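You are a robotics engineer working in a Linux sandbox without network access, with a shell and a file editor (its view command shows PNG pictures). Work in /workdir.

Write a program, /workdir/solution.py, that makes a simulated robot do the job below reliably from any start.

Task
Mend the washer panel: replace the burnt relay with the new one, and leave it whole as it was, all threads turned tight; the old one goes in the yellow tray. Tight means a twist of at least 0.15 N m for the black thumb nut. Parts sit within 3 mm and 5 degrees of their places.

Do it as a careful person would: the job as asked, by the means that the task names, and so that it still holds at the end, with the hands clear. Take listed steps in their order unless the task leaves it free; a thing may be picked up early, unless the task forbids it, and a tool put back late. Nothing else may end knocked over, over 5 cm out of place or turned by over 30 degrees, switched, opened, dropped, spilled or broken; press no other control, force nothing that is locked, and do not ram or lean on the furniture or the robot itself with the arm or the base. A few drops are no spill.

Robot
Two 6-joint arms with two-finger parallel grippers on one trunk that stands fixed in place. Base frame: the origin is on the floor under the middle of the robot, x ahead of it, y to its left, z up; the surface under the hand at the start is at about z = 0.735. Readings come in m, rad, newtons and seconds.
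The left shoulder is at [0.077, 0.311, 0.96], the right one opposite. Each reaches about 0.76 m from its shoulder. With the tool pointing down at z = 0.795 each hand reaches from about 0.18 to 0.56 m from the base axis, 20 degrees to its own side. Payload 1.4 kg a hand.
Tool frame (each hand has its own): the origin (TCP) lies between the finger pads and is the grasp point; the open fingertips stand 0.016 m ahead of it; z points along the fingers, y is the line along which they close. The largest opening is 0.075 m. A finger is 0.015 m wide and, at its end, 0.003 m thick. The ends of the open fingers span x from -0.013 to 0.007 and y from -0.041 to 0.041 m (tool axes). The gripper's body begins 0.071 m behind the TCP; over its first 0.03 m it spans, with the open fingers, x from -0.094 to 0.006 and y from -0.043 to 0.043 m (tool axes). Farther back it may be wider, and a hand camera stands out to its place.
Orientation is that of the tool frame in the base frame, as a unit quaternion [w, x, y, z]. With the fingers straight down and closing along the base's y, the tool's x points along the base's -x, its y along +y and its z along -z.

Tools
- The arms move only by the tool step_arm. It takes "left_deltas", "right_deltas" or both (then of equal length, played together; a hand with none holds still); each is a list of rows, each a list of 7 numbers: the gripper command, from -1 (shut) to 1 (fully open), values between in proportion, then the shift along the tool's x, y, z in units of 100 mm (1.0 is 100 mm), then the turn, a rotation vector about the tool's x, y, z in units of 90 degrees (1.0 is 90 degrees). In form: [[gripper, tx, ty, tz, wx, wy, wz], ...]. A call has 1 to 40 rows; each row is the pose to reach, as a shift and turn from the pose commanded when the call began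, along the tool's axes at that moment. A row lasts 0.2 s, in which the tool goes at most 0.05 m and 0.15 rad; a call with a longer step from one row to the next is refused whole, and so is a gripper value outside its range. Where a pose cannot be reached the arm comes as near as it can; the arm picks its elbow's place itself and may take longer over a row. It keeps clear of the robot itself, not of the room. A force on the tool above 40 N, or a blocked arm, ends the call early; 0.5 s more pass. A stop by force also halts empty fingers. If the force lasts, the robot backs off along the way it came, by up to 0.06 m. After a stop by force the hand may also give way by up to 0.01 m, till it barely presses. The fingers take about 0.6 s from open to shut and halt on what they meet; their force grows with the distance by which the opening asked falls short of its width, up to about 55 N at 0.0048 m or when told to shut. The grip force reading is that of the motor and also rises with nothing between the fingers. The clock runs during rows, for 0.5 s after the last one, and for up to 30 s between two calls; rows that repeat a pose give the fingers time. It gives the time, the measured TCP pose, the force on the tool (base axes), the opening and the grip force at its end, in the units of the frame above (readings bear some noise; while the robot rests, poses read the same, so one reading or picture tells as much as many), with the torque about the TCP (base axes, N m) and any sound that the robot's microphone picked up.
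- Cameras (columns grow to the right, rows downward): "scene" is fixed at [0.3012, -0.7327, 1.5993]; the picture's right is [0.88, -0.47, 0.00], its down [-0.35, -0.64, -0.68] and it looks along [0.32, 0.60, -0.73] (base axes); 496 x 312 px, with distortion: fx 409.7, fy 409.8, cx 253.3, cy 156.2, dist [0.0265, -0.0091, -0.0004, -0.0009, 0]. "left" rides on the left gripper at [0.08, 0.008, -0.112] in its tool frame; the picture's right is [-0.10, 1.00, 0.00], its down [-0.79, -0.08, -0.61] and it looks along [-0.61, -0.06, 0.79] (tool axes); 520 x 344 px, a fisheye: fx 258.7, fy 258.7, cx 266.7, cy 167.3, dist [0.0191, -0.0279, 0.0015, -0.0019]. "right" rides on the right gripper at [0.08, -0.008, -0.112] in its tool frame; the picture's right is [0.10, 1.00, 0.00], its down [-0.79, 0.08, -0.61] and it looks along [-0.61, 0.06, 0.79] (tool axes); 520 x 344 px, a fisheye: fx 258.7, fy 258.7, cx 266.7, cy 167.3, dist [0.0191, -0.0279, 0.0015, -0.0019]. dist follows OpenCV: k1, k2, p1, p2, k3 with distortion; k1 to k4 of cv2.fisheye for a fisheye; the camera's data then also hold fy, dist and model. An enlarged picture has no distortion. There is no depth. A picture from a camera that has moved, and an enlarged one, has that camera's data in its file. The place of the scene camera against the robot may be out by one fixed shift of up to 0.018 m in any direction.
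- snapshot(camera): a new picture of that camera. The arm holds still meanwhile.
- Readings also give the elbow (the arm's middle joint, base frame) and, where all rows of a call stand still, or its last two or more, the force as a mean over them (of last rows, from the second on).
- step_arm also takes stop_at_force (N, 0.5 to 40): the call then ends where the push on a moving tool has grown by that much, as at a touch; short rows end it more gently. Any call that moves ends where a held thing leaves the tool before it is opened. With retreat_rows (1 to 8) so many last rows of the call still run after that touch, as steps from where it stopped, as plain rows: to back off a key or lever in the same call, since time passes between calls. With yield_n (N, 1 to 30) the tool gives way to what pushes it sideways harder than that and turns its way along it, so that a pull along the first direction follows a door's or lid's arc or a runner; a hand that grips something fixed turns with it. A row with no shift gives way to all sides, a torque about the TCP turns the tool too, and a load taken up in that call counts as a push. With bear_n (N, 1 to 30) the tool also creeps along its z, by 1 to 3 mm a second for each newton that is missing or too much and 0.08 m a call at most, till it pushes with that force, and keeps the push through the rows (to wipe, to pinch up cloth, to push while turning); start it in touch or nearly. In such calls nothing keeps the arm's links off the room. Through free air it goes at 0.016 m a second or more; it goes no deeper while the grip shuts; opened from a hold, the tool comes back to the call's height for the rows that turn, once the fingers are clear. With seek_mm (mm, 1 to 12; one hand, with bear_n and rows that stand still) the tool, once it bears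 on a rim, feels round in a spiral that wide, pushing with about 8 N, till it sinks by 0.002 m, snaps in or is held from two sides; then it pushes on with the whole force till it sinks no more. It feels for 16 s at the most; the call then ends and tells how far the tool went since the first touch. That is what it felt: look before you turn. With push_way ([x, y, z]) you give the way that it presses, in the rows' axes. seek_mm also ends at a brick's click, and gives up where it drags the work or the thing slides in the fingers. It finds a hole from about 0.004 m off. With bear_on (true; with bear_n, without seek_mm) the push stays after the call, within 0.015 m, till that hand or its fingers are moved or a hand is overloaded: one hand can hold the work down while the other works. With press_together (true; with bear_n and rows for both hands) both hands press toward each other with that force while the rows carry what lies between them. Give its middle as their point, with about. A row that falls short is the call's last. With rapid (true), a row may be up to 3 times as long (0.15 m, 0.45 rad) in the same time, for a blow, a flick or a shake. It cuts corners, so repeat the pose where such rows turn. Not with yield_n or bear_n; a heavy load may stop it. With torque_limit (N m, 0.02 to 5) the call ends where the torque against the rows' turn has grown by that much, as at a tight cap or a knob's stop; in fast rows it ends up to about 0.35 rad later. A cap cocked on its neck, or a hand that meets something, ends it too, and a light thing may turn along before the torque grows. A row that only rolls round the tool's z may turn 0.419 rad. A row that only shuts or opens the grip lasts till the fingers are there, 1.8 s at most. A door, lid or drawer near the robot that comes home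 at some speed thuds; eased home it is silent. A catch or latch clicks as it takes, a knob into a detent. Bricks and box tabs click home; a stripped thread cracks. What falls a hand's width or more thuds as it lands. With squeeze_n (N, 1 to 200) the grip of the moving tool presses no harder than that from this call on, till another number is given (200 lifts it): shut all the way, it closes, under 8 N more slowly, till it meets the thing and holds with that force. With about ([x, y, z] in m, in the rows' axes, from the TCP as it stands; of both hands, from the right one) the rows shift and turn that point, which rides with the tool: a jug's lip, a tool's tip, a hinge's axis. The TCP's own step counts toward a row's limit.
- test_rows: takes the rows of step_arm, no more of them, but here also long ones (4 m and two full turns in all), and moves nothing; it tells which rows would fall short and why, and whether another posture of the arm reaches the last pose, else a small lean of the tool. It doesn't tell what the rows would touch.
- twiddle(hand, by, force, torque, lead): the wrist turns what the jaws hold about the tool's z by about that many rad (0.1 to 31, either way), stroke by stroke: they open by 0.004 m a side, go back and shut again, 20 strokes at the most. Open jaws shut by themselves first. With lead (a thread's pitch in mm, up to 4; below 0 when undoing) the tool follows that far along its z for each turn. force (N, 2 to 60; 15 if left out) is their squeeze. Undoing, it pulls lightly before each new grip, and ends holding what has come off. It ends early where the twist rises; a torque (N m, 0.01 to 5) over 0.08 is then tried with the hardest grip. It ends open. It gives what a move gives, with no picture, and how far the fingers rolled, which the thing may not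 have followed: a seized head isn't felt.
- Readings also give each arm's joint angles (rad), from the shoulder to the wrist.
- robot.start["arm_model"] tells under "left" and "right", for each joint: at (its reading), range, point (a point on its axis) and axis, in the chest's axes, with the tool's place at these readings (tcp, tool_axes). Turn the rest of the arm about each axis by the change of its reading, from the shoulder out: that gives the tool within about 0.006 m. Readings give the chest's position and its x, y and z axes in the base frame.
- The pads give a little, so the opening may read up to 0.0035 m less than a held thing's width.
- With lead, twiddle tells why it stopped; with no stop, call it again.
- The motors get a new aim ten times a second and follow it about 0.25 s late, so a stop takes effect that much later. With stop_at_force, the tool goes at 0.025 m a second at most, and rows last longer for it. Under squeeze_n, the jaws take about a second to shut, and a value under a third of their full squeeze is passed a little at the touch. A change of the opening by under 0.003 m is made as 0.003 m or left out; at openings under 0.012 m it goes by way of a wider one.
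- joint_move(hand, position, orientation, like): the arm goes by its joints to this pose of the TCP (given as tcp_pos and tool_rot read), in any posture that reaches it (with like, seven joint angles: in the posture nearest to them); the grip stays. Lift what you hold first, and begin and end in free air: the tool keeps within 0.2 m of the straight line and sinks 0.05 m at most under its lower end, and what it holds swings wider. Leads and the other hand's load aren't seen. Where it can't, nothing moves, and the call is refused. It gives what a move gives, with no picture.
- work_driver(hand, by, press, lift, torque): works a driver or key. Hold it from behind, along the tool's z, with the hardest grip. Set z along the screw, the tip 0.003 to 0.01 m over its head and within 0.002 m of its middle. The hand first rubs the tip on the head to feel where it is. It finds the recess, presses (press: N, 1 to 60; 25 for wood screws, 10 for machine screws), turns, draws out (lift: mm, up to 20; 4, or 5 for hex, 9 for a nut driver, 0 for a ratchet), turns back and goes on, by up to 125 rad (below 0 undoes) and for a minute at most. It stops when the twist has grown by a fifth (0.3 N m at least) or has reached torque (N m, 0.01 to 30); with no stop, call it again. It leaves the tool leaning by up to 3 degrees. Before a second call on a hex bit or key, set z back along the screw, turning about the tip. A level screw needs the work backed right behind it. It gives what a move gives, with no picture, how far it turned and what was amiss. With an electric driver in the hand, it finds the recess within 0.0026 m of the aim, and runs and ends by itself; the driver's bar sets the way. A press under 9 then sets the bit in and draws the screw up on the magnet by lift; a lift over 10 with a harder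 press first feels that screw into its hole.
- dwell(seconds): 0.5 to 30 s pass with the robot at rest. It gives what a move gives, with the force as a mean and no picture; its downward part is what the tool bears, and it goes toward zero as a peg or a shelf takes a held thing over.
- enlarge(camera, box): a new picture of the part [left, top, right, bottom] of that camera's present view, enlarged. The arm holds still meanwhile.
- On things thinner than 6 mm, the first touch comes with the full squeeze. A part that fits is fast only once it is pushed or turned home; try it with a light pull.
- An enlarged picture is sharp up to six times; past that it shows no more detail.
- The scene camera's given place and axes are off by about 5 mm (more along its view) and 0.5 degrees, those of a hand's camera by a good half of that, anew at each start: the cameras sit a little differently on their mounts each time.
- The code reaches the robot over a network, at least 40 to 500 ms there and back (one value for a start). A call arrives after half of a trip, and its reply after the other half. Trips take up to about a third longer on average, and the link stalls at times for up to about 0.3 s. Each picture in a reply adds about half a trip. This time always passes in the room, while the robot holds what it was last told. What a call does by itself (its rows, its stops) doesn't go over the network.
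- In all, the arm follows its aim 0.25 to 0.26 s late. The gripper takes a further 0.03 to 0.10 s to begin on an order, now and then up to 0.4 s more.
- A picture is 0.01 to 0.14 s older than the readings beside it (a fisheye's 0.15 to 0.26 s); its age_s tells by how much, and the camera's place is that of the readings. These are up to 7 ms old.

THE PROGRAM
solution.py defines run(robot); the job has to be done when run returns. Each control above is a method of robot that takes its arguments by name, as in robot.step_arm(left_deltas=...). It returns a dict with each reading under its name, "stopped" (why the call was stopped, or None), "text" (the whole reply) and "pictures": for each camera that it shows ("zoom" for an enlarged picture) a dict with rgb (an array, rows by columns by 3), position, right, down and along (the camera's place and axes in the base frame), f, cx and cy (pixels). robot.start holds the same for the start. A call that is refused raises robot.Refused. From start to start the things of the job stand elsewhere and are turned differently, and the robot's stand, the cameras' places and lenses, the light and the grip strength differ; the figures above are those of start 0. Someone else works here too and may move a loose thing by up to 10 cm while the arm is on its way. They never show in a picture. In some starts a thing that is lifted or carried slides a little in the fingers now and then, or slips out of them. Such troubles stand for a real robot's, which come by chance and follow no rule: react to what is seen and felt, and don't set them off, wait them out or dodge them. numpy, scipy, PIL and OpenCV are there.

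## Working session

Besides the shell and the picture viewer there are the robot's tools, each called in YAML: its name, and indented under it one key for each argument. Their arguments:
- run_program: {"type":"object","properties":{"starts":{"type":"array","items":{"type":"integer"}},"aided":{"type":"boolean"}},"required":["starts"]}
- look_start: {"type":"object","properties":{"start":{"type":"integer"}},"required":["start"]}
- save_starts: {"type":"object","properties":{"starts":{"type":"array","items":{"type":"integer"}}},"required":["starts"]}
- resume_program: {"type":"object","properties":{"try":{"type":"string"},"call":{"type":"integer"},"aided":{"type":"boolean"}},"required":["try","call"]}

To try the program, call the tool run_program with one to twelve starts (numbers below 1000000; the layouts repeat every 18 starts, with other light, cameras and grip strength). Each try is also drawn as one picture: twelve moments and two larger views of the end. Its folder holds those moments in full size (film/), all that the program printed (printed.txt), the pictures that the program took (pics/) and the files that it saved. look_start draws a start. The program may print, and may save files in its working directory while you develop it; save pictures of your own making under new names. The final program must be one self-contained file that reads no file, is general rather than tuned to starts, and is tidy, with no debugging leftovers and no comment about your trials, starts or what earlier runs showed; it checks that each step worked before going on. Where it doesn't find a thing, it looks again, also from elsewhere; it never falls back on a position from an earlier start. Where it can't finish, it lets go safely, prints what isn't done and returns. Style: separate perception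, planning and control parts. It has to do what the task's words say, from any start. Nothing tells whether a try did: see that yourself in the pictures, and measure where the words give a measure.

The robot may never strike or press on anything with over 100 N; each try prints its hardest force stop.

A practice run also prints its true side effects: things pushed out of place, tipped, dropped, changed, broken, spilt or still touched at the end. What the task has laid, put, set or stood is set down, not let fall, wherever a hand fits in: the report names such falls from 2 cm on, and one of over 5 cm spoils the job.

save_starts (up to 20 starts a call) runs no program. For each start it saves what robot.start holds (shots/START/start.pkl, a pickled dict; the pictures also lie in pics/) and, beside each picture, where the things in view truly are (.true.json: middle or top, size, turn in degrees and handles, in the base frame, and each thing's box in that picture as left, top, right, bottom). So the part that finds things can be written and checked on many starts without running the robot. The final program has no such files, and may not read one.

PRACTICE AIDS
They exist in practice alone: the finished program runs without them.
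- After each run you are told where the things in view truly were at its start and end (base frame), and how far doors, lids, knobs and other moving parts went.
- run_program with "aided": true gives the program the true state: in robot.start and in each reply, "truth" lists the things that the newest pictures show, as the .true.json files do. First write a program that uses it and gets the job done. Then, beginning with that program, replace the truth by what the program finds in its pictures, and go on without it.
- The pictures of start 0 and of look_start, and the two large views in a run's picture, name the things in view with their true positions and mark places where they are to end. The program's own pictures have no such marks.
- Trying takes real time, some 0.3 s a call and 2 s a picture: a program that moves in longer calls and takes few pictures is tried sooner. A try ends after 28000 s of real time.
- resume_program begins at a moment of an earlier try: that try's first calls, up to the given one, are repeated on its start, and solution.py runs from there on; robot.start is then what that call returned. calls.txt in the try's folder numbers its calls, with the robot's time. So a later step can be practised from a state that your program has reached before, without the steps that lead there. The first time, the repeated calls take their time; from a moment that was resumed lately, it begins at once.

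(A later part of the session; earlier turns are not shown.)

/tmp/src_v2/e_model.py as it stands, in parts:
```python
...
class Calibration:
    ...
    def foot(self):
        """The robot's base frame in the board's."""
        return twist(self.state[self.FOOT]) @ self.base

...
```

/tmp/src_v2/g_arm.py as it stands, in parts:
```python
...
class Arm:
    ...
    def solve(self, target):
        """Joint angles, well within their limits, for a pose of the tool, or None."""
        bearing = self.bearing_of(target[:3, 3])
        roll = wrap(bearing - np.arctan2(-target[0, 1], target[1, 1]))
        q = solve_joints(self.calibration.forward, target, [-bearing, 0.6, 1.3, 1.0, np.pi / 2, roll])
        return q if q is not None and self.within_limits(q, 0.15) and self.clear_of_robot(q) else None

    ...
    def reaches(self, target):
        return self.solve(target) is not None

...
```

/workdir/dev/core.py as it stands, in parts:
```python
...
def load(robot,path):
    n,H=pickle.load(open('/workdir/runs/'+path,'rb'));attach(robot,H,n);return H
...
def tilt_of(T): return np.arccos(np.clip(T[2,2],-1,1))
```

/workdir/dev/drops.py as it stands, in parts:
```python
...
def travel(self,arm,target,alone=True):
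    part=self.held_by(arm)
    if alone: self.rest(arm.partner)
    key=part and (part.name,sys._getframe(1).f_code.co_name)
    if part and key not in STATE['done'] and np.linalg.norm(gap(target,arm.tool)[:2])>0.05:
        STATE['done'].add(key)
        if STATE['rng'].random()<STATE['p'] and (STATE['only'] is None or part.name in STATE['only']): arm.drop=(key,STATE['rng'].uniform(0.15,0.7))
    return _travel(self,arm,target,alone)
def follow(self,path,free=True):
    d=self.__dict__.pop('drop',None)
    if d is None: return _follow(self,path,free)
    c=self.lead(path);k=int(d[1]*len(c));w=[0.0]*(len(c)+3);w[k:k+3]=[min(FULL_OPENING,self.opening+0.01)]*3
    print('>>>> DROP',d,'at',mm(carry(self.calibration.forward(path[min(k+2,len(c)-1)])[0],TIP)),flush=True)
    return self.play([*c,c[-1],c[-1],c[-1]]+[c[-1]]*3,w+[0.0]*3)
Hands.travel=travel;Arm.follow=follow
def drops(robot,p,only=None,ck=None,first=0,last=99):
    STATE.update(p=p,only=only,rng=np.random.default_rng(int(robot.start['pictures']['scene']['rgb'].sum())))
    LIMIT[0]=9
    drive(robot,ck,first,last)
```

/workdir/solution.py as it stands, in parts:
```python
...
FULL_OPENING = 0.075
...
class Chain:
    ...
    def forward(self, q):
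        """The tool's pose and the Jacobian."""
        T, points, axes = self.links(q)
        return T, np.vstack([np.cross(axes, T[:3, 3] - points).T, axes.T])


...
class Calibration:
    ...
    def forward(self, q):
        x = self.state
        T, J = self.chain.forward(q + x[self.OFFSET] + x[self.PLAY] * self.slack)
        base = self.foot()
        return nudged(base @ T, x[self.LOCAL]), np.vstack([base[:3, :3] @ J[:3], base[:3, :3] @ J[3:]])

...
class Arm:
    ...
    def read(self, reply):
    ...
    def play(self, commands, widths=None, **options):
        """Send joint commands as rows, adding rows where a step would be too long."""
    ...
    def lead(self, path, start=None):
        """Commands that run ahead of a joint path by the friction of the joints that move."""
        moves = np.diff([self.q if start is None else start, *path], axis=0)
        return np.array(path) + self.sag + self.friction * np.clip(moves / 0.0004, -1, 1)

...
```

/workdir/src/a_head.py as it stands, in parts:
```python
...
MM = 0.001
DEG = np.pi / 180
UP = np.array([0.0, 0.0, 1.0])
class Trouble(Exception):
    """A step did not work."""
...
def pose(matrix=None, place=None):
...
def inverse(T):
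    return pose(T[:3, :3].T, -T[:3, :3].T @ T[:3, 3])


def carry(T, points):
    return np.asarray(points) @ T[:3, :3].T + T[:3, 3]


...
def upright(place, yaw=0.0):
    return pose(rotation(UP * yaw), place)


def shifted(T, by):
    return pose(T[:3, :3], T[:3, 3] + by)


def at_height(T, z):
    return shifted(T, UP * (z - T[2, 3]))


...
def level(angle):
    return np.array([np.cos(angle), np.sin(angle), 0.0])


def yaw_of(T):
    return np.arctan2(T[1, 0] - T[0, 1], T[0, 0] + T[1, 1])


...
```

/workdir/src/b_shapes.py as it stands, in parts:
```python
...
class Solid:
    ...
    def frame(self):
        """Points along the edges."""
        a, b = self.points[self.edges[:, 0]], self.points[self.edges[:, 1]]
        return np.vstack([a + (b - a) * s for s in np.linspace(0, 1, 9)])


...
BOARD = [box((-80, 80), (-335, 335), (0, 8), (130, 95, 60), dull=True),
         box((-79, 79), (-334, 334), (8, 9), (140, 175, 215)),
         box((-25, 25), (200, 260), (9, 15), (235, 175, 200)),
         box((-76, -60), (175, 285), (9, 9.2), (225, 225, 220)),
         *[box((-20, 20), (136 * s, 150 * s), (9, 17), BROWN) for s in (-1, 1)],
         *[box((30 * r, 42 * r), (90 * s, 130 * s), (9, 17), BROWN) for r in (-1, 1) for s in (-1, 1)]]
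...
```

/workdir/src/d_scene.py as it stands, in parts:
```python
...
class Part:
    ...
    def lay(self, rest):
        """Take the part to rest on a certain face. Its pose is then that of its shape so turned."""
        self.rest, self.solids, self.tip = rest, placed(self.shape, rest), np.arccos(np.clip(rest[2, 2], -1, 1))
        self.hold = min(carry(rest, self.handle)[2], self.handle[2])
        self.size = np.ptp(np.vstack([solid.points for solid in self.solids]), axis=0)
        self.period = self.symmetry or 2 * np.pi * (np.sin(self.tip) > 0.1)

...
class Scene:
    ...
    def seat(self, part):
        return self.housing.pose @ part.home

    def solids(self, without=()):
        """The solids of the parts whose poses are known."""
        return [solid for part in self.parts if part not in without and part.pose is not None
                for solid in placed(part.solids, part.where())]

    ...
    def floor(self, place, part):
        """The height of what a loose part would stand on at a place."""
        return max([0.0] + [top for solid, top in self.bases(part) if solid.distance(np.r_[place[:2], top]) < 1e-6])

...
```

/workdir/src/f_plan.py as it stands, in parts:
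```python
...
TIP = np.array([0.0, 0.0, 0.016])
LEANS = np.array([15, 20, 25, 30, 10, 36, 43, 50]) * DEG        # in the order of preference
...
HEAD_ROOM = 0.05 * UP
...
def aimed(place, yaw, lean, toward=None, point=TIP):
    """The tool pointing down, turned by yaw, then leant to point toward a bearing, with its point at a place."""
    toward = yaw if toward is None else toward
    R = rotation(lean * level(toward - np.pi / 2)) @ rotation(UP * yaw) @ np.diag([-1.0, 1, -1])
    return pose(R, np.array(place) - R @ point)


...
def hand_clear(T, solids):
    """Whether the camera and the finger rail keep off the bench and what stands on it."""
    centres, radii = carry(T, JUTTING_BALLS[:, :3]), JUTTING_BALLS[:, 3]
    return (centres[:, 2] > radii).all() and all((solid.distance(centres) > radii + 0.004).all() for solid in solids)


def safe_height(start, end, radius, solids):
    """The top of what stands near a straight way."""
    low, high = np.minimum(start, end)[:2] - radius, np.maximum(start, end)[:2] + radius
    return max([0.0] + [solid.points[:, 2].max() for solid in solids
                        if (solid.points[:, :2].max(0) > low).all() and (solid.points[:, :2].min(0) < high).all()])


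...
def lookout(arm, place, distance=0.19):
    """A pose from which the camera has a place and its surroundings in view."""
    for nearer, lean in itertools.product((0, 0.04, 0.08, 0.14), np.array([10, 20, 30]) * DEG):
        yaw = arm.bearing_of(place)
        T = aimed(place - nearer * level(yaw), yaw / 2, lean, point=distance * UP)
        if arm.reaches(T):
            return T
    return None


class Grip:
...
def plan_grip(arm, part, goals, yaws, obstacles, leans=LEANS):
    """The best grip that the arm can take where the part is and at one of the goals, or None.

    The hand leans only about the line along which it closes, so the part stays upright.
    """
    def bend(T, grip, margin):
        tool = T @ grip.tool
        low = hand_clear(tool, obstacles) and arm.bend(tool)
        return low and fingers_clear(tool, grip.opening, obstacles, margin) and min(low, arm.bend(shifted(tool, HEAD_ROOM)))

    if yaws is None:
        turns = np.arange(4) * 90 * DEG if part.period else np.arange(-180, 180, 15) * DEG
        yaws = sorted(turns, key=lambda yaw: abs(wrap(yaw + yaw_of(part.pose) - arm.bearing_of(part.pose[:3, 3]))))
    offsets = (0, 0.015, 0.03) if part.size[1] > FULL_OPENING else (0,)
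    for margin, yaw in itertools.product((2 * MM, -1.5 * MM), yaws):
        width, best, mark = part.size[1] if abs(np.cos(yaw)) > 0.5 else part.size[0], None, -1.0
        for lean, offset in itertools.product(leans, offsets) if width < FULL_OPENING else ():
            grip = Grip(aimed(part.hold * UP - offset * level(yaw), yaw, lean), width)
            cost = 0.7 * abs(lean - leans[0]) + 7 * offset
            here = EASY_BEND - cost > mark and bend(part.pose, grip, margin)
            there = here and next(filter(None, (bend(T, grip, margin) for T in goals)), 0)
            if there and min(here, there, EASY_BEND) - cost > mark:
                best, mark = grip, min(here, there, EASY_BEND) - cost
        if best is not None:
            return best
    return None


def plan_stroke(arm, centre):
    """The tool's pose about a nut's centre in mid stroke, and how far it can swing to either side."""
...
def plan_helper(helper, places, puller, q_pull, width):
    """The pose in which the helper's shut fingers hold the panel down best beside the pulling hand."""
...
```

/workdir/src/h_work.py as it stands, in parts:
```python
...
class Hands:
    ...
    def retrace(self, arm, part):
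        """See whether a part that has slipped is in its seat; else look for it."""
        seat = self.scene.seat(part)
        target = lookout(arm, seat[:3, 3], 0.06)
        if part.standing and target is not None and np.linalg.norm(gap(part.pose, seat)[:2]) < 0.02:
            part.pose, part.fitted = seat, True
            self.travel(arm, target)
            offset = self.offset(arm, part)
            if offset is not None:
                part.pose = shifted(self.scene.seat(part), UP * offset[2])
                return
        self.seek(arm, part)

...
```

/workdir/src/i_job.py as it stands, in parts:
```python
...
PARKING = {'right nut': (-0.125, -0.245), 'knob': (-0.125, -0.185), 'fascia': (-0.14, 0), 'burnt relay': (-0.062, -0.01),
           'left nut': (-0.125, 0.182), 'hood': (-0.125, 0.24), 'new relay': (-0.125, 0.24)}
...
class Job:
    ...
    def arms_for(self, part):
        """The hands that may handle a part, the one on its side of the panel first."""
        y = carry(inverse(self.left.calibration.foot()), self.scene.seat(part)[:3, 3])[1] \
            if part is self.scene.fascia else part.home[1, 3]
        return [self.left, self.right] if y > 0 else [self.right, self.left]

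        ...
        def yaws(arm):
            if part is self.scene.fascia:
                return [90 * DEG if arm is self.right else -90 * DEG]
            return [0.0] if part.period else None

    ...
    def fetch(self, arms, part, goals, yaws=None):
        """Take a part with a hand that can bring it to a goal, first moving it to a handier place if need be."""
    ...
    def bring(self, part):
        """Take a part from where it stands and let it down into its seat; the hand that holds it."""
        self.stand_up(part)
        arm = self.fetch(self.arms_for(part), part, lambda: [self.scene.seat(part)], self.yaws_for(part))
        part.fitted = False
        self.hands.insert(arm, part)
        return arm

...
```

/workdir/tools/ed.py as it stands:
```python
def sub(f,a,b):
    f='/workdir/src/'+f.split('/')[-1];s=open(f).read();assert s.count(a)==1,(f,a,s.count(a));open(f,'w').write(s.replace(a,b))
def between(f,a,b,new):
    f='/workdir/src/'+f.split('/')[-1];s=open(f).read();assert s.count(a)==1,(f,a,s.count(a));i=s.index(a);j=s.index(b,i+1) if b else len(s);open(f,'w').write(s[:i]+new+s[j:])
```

```bash
cd /workdir; cat > /tmp/p4.py <<'E'
import sys;sys.path.insert(0,'/workdir/dev')
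from core import *
import json
class R:
    def __init__(s,st): s.start=st;s.Refused=Exception
PANELS=[(.53,-.015),(.53,.085),(.48,-.065),(.48,.085),(.53,-.065),(.48,.035),(.48,-.015)]
def make(c):
    st=pickle.load(open('shots/0/start.pkl','rb'));job=Job(R(st));sc=job.scene;H=job.hands;out=[]
    for a in (job.left,job.right): a.calibration.base=inverse(upright([*c,0.735]))
    sc.tray.pose=upright([0,-.255,.009]);sc.new_relay.pose=upright([-.03,.28,.009])
    def take(arms,part,goals,yaws=None,holds=None,leans=LEANS):
        for a in arms:
            g=plan_grip(a,part,goals(),yaws(a) if yaws else None,BOARD+sc.solids([part]),leans)
            if g:
                T=part.pose@g.tool;q=a.solve(T)
                if part.fast:
                    try: plan_helper(a.partner,holds,a,q,g.opening)
                    except Trouble: out.append('NOHELPER')
                    part.fast=False
                up=shifted(T,UP*(part.size[2]-part.hold+0.028))
                H.g=g;out.append(f'{a.side[0]}{np.arccos(-T[2,2])/DEG:.0f}b{q[2]:.1f}'+('' if a.reaches(up) else 'NOUP'));return a
    def set_down(a,part,goals):
        ob=BOARD+sc.solids([part])
        for G in goals:
            t=G@H.g.tool
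            if a.reaches(t) and a.reaches(shifted(t,HEAD_ROOM)) and hand_clear(t,ob):
                out.append(f'>({G[0,3]*1000:.0f},{G[1,3]*1000:.0f})b{a.bend(t):.1f}')
                part.pose=upright(G[:3,3]*[1,1,tilt_of(G)<.1],yaw_of(G))
                if tilt_of(G)>.1:
                    left=part.tip-tilt_of(G);part.lay(min(part.rests[:3] if 'nut' in part.name else part.rests[:2],key=lambda r:abs(np.arccos(r[2,2])-left)))
                return
        raise Trouble('NO DOWN')
    def insert(a,part):
        out.append(f'>seat b{a.bend(sc.seat(part)@H.g.tool):.1f}'+('' if a.reaches(at_height(sc.seat(part),part.clear)@H.g.tool) else 'NOCLEAR'));part.pose=sc.seat(part);part.fitted=True
    H.take=take;H.set_down=set_down;H.insert=insert;H.find=lambda *a:None;H.lift_out=lambda a,p:setattr(p,'fitted',False)
    return job,out
def tried(out,f,*a):
    out.clear()
    try: f(*a)
    except Trouble as t: out.append(f'TROUBLE({t})')
    return ' '.join(out)
def scrap(job):
    r=job.scene.old_relay
    goals=lambda:[upright(carry(job.scene.tray.pose,UP*3*MM),yaw_of(r.pose)+t*DEG) for t in(0,20,-20,45,-45)]
    a=job.fetch([job.right,job.left],r,goals);job.hands.set_down(a,r,goals())
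def moves(job,out,p,f):
    sc=job.scene;T0=p.pose;bad=[];n=0
    for ang,d in itertools.product(range(0,360,45),(0.06,0.1)):
        T=upright(T0[:3,3]*[1,1,0]+d*level(ang*DEG),yaw_of(T0)+(ang%90-20)*DEG*0.3)
        T=at_height(T,sc.floor(T[:3,3],p));pts=carry(T,p.solids[0].frame())
        if safe_height(pts.min(0),pts.max(0),0.008,BOARD+sc.solids([p]))>T[2,3]+.001: continue
        p.pose,p.fitted=T,False;s=tried(out,f);n+=1
        look=any(lookout(a,T[:3,3]*[1,1,0]+UP*.01,.15) is not None for a in(job.left,job.right))
        if 'TROUBLE' in s or 'NO' in s or not look: bad.append(f'{ang}/{d}: {s} {look}')
    p.pose,p.fitted=T0,False
    return f'moves {n-len(bad)}/{n}',bad
if __name__=='__main__':
  for c in PANELS[int(sys.argv[1])::2]:
    job,out=make(c);sc=job.scene;print('==',c,flush=True)
    for a in(job.left,job.right):
        place=carry(a.calibration.foot(),a.chain.points[0]*[0,1.1,0]+[0.3,0,0])
        if not a.reaches(aimed([place[0],place[1],0.17],0,10*DEG)): print('REST unreachable',a.side)
        if not a.reaches(aimed([-0.075,0.175*a.outward,0.11],-0.35*a.outward,15*DEG)): print('WATCH unreachable',a.side)
    print('  retrace looks',[lookout(job.arms_for(p)[0],sc.seat(p)[:3,3],0.06) is not None for p in sc.parts[1:-1]],[plan_stroke(job.arms_for(n)[0],sc.seat(n)[:3,3]+UP*.007)[1]/DEG for n in(sc.left_nut,sc.right_nut)])
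    for p in(sc.knob,sc.right_nut,sc.left_nut,sc.fascia,sc.hood,sc.old_relay): print('  off',p.name,tried(out,job.remove,p),flush=True)
    print('  scrap',*moves(job,out,sc.old_relay,lambda:scrap(job)),tried(out,scrap,job),flush=True)
    for p in(sc.new_relay,sc.hood,sc.fascia,sc.left_nut,sc.right_nut,sc.knob): print('  on',p.name,*moves(job,out,p,lambda:job.bring(p)),tried(out,job.bring,p),flush=True)
E
(OMP_NUM_THREADS=1 timeout 560 python3 /tmp/p4.py 0 > /tmp/a0.txt 2>&1 & OMP_NUM_THREADS=1 timeout 560 python3 /tmp/p4.py 1 > /tmp/a1.txt 2>&1; wait); cat /tmp/a0.txt /tmp/a1.txt | cut -c1-330
```

```text
== (0.53, -0.015)
  retrace looks [True, True, True, True, True, True, True] [np.float64(75.0), np.float64(75.0)]
  off knob r15b1.0 >(-125,-185)b2.1
  off right nut r15b1.2 >(-125,-245)b2.1
  off left nut l15b1.1 >(-125,182)b2.0
  off fascia r30b0.9 >(-140,0)b1.8
  off hood l15b0.9 >(-125,240)b2.1
  off burnt relay l15b0.9 >(-62,-10)b0.9
  scrap moves 8/8 [] r15b1.2 >(0,-255)b1.4
  on new relay moves 10/10 [] l15b1.6 >seat b0.9
  on hood moves 12/12 [] l15b2.1 >seat b0.9
  on fascia moves 4/4 [] r30b1.8 >seat b0.9
  on left nut moves 12/12 [] l15b2.0 >seat b1.1
  on right nut moves 11/11 [] r15b2.1 >seat b1.2
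  on knob moves 11/11 [] r15b2.1 >seat b1.0
== (0.48, -0.065)
  retrace looks [True, True, True, True, True, True, True] [np.float64(75.0), np.float64(75.0)]
  off knob r15b1.5 >(-125,-185)b2.3
  off right nut r15b1.6 >(-125,-245)b2.3
  off left nut l15b1.3 >(-125,182)b2.1
  off fascia r15b1.2 >(-140,0)b2.0
  off hood l15b1.1 >(-125,240)b2.2
  off burnt relay l15b1.1 >(-62,-10)b0.9
  scrap moves 8/8 [] r15b1.7 >(0,-255)b1.7
  on new relay moves 10/10 [] l15b1.8 >seat b1.1
  on hood moves 12/12 [] l15b2.2 >seat b1.1
  on fascia moves 4/4 [] r15b2.0 >seat b1.2
  on left nut moves 12/12 [] l15b2.1 >seat b1.3
  on right nut moves 9/11 ['180/0.1: r43b2.7 >seat b1.8 False', '225/0.1: r15b2.6 >seat b1.5 False'] r15b2.4 >seat b1.6
  on knob moves 9/11 ['180/0.1: r43b2.7 >seat b1.6 False', '225/0.1: r15b2.6 >seat b1.4 False'] r15b2.3 >seat b1.5
== (0.53, -0.065)
  retrace looks [True, True, True, True, True, True, True] [np.float64(62.0), np.float64(75.0)]
  off knob r15b1.2 >(-125,-185)b2.1
  off right nut r15b1.3 >(-125,-245)b2.1
  off left nut l20b1.1 >(-125,182)b2.0
  off fascia r25b1.0 >(-140,0)b1.9
  off hood l25b1.1 >(-125,240)b2.2
  off burnt relay l25b1.1 >(-62,-10)b0.9
  scrap moves 8/8 [] r15b1.4 >(0,-255)b1.4
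  on new relay moves 10/10 [] l25b1.8 >seat b1.1
  on hood moves 12/12 [] l25b2.2 >seat b1.1
  on fascia moves 4/4 [] r25b1.9 >seat b1.0
  on left nut moves 12/12 [] l20b2.0 >seat b1.1
  on right nut moves 11/11 [] r15b2.1 >seat b1.3
  on knob moves 11/11 [] r15b2.1 >seat b1.2
== (0.48, -0.015)
  retrace looks [True, True, True, True, True, True, True] [np.float64(75.0), np.float64(75.0)]
  off knob r15b1.4 >(-125,-185)b2.3
  off right nut r15b1.5 >(-125,-245)b2.3
  off left nut l15b1.4 >(-125,182)b2.2
  off fascia r15b1.0 >(-140,0)b1.8
  off hood l15b1.3 >(-125,240)b2.3
  off burnt relay l15b1.3 >(-62,-10)b1.3
  scrap moves 8/8 [] r15b1.5 >(0,-255)b1.7
  on new relay moves 10/10 [] l15b1.9 >seat b1.3
  on hood moves 10/12 ['135/0.1: l15b2.6 >(-125,240)b2.2 l15b2.3 >seat b1.3 False', '180/0.1: l10b2.6 >(-125,240)b2.2 l15b2.3 >seat b1.3 False'] l15b2.3 >seat b1.3
  on fascia moves 3/4 ['180/0.1: r15b2.1 >seat b1.0 False'] r15b1.8 >seat b1.0
  on left nut moves 12/12 [] l15b2.2 >seat b1.4
  on right nut moves 9/11 ['180/0.1: r36b2.7 >seat b1.6 False', '225/0.1: r15b2.6 >seat b1.4 False'] r15b2.3 >seat b1.5
  on knob moves 10/11 ['225/0.1: r15b2.6 >seat b1.4 False'] r15b2.3 >seat b1.4
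== (0.53, 0.085)
  retrace looks [True, True, True, True, True, True, True] [np.float64(75.0), np.float64(62.0)]
  off knob r25b0.9 >(-125,-185)b2.1
  off right nut r20b1.0 >(-125,-245)b2.1
  off left nut l15b1.3 >(-125,182)b2.1
  off fascia l20b1.0 >(-140,0)b1.9
  off hood l15b1.3 >(-125,240)b2.1
  off burnt relay l15b1.3 >(-62,-10)b1.4
  scrap moves 8/8 [] r25b0.9 >(0,-255)b1.6
  on new relay moves 10/10 [] l15b1.6 >seat b1.3
  on hood moves 11/12 ['180/0.1: l15b2.6 >seat b1.3 False'] l15b2.1 >seat b1.3
  on fascia moves 4/4 [] l20b1.9 >seat b1.0
  on left nut moves 12/12 [] l15b2.1 >seat b1.3
  on right nut moves 11/11 [] r20b2.1 >seat b1.0
  on knob moves 11/11 [] r25b2.1 >seat b0.9
== (0.48, 0.085)
  retrace looks [True, True, True, True, True, True, True] [np.float64(75.0), np.float64(75.0)]
  off knob r20b1.1 >(-125,-185)b2.2
  off right nut r15b1.2 >(-125,-245)b2.2
  off left nut l15b1.6 >(-125,182)b2.3
  off fascia l15b1.3 >(-140,0)b2.0
  off hood l15b1.6 >(-125,240)b2.3
  off burnt relay l15b1.6 >(-62,-10)b1.7
  scrap moves 8/8 [] r15b1.0 >(0,-255)b1.5
  on new relay moves 10/10 [] l15b1.9 >seat b1.6
  on hood moves 9/12 ['135/0.1: l15b2.5 >(-125,240)b2.2 l15b2.3 >seat b1.6 False', '180/0.06: l10b2.5 >seat b1.5 False', '180/0.1: l36b2.7 >(-125,240)b2.2 l15b2.3 >seat b1.6 False'] l15b2.3 >seat b1.6
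  on fascia moves 4/4 [] l15b2.0 >seat b1.3
  on left nut moves 10/12 ['135/0.1: l15b2.6 >seat b1.6 False', '180/0.1: l43b2.7 >seat b1.8 False'] l15b2.3 >seat b1.6
  on right nut moves 11/11 [] r15b2.2 >seat b1.2
  on knob moves 11/11 [] r20b2.2 >seat b1.1
== (0.48, 0.035)
  retrace looks [True, True, True, True, True, True, True] [np.float64(75.0), np.float64(75.0)]
  off knob r15b1.2 >(-125,-185)b2.2
  off right nut r15b1.4 >(-125,-245)b2.3
  off left nut l15b1.6 >(-125,182)b2.3
  off fascia l15b1.1 >(-140,0)b1.9
  off hood l15b1.5 >(-125,240)b2.3
  off burnt relay l15b1.5 >(-62,-10)b1.5
  scrap moves 8/8 [] r15b1.3 >(0,-255)b1.7
  on new relay moves 10/10 [] l15b1.9 >seat b1.5
  on hood moves 10/12 ['135/0.1: l15b2.5 >(-125,240)b2.3 l15b2.3 >seat b1.5 False', '180/0.1: l20b2.6 >(-125,240)b2.2 l15b2.3 >seat b1.5 False'] l15b2.3 >seat b1.5
  on fascia moves 3/4 ['180/0.1: l15b2.2 >seat b1.1 False'] l15b1.9 >seat b1.1
  on left nut moves 11/12 ['135/0.1: l15b2.6 >seat b1.5 False'] l15b2.3 >seat b1.6
  on right nut moves 10/11 ['225/0.1: r15b2.6 >seat b1.4 False'] r15b2.3 >seat b1.4
  on knob moves 11/11 [] r15b2.2 >seat b1.2
```

```bash
cd /workdir; python3 - <<'E'
import sys;sys.path.insert(0,'/workdir/tools')
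from ed import *
sub('f_plan.py',"itertools.product((0, 0.04, 0.08, 0.14), np.array([10, 20, 30]) * DEG)","itertools.product((0, 0.04, 0.08, 0.14, -0.04, -0.08), np.array([10, 20, 30]) * DEG)")
E
cat > /tmp/p5.py <<'E'
import sys;sys.path.insert(0,'/tmp')
from p4 import *
c=PANELS[int(sys.argv[1])];print('==',c)
for name,k,place,yaws in [('new_relay',1,(-.03,.27,.009),(163,108,-20)),('new_relay',3,(-.1,.23,0),(30,)),('hood',1,(-.125,.24,0),(0,100)),('hood',2,(-.06,.19,.009),(-129,)),('hood',3,(-.125,.24,0),(0,)),('knob',1,(-.125,-.185,0),(0,100)),('knob',2,(-.125,-.185,0),(0,)),('right_nut',1,(-.125,-.245,0),(0,100)),('left_nut',2,(-.125,.182,0),(40,)),('left_nut',3,(-.125,.182,0),(0,))]:
    for yaw in yaws:
        job,out=make(c);sc=job.scene;p=getattr(sc,name)
        later={'new_relay':[],'hood':['knob','right_nut','left_nut','fascia'],'left_nut':['knob','right_nut'],'right_nut':['knob'],'knob':[]}[name]
        for n in later: q=getattr(sc,n);q.pose=upright([*PARKING[q.name],0]);q.fitted=False
        if name!='new_relay': sc.new_relay.pose=sc.seat(sc.new_relay)
        p.lay(p.rests[k]);p.pose=upright(place,yaw*DEG);p.fitted=p.fast=False;t0=time.time()
        print(' ',name,f'tip {p.tip/DEG:.0f} yaw {yaw}:',tried(out,job.stand_up,p),f'{time.time()-t0:.0f}s',flush=True)
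E
(OMP_NUM_THREADS=1 timeout 570 python3 /tmp/p5.py 3 > /tmp/a0.txt 2>&1 & OMP_NUM_THREADS=1 timeout 570 python3 /tmp/p5.py 4 > /tmp/a1.txt 2>&1; wait); cat /tmp/a0.txt /tmp/a1.txt | cut -c1-250
```

```text
== (0.48, 0.085)
  new_relay tip 90 yaw 163: l45b2.4 >(-125,232)b1.9 0s
  new_relay tip 90 yaw 108: l45b1.8 >(-125,232)b1.9 0s
  new_relay tip 90 yaw -20: l15b1.9 >(-125,240)b2.2 l37b1.9 >(-125,248)b2.1 2s
  new_relay tip 180 yaw 30: l15b2.2 >(-125,240)b2.2 l37b1.9 >(-125,247)b2.1 l37b1.9 >(-125,248)b2.1 3s
  hood tip 90 yaw 0: l15b2.3 >(-125,240)b2.2 l37b1.9 >(-118,228)b2.4 2s
  hood tip 90 yaw 100: l45b2.1 >(-125,226)b1.9 0s
  hood tip 90 yaw -129: l45b2.3 >(-125,224)b1.9 0s
  hood tip 180 yaw 0: l15b2.3 >(-125,240)b2.2 l37b1.9 >(-119,230)b2.4 l15b2.3 >(-125,240)b2.3 l45b2.5 >(-125,226)b1.9 4s
  knob tip 90 yaw 0: r15b2.0 >(-125,-185)b2.0 r37b1.6 >(-125,-169)b2.3 3s
  knob tip 90 yaw 100: r37b1.3 >(-125,-169)b2.3 1s
  knob tip 180 yaw 0: r15b2.1 >(-125,-185)b1.9 r45b2.3 >(-125,-179)b2.3 r15b2.0 >(-125,-185)b2.1 r37b1.6 >(-125,-169)b2.3 7s
  right_nut tip 49 yaw 0: r15b2.2 >(-125,-245)b2.1 r37b1.4 >(-125,-235)b2.1 3s
  right_nut tip 49 yaw 100: r15b2.2 >(-125,-245)b2.2 r37b1.4 >(-125,-235)b2.1 4s
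  left_nut tip 90 yaw 40: l15b2.3 >(-125,182)b2.3 l45b2.2 >(-125,194)b1.9 3s
  left_nut tip 180 yaw 0: l15b2.3 >(-125,182)b2.2 l37b1.9 >(-125,179)b2.1 l37b1.9 >(-125,170)b2.2 3s
== (0.53, -0.065)
  new_relay tip 90 yaw 163: l45b2.2 >(-125,248)b1.3 0s
  new_relay tip 90 yaw 108: l45b1.8 >(-125,248)b1.3 0s
  new_relay tip 90 yaw -20: l15b1.5 >(-125,240)b1.9 l37b1.3 >(-125,232)b2.0 2s
  new_relay tip 180 yaw 30: l36b2.2 >(-125,240)b2.4 l45b2.0 >(-125,247)b1.3 l45b2.0 >(-125,248)b1.3 3s
  hood tip 90 yaw 0: l15b2.0 >(-125,240)b1.9 l37b1.5 >(-125,226)b2.0 2s
  hood tip 90 yaw 100: l45b2.2 >(-132,228)b1.5 0s
  hood tip 90 yaw -129: l45b1.6 >(-133,226)b1.5 0s
  hood tip 180 yaw 0: l15b2.0 >(-125,240)b1.9 l37b1.5 >(-125,229)b2.0 l15b2.0 >(-125,240)b2.0 l45b1.9 >(-132,228)b1.5 4s
  knob tip 90 yaw 0: r15b2.1 >(-125,-185)b2.0 r45b2.0 >(-125,-201)b1.6 3s
  knob tip 90 yaw 100: r37b1.8 >(-125,-169)b2.0 0s
  knob tip 180 yaw 0: r15b2.1 >(-125,-185)b2.0 r45b2.0 >(-125,-191)b1.6 r45b1.9 >(-125,-201)b1.6 3s
  right_nut tip 49 yaw 0: r15b2.1 >(-125,-245)b2.0 r37b1.7 >(-125,-255)b2.0 3s
  right_nut tip 49 yaw 100: r45b2.0 >(-125,-255)b2.0 0s
  left_nut tip 90 yaw 40: l15b1.9 >(-125,182)b1.9 l45b2.1 >(-125,224)b1.1 3s
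  left_nut tip 180 yaw 0: l15b1.9 >(-125,182)b1.8 l45b2.1 >(-125,245)b1.3 l45b2.0 >(-125,224)b1.1 4s
```

```bash
cd /workdir; python3 - <<'E'
import sys;sys.path.insert(0,'/workdir/tools')
from ed import *
sub('h_work.py',"lookout(arm, seat[:3, 3], 0.06)","lookout(arm, seat[:3, 3], 0.09)")
sub('f_plan.py',"    for margin, yaw in itertools.product((2 * MM, -1.5 * MM), yaws):","    for (margin, higher), yaw in itertools.product(np.array([(2, 0), (-1.5, 0), (-1.5, 3.5)]) * MM, yaws):")
sub('f_plan.py',"aimed(part.hold * UP - offset","aimed((part.hold + higher) * UP - offset")
s=open('dev/drops.py').read()
s=s.replace("uniform(0.15,0.7)","uniform(0.08,0.8)").replace("LIMIT[0]=9","LIMIT[0]=12")
i=s.index("    c=self.lead(path)");j=s.index("Hands.travel=")
s=s[:i]+'''    c=list(self.lead(path));k=int(d[1]*len(c));c=(c+c[-1:]*3)[:k+3];w=[0.0]*k+[min(FULL_OPENING,self.opening+0.012)]*3
    print('>>>> DROP',d,'at',mm(carry(self.calibration.forward(path[min(k+2,len(path)-1)])[0],TIP)),flush=True)
    return self.play(c+c[-1:]*5,w+w[-1:]+[0.0]*4)
'''+s[j:]
open('dev/drops.py','w').write(s)
E
printf "import sys;sys.path.insert(0,'/workdir/dev')\nfrom drops import *\ndef run(robot): drops(robot,0.2)\n" > solution.py; python3 -c "import solution"
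```

```text
(no output)
```

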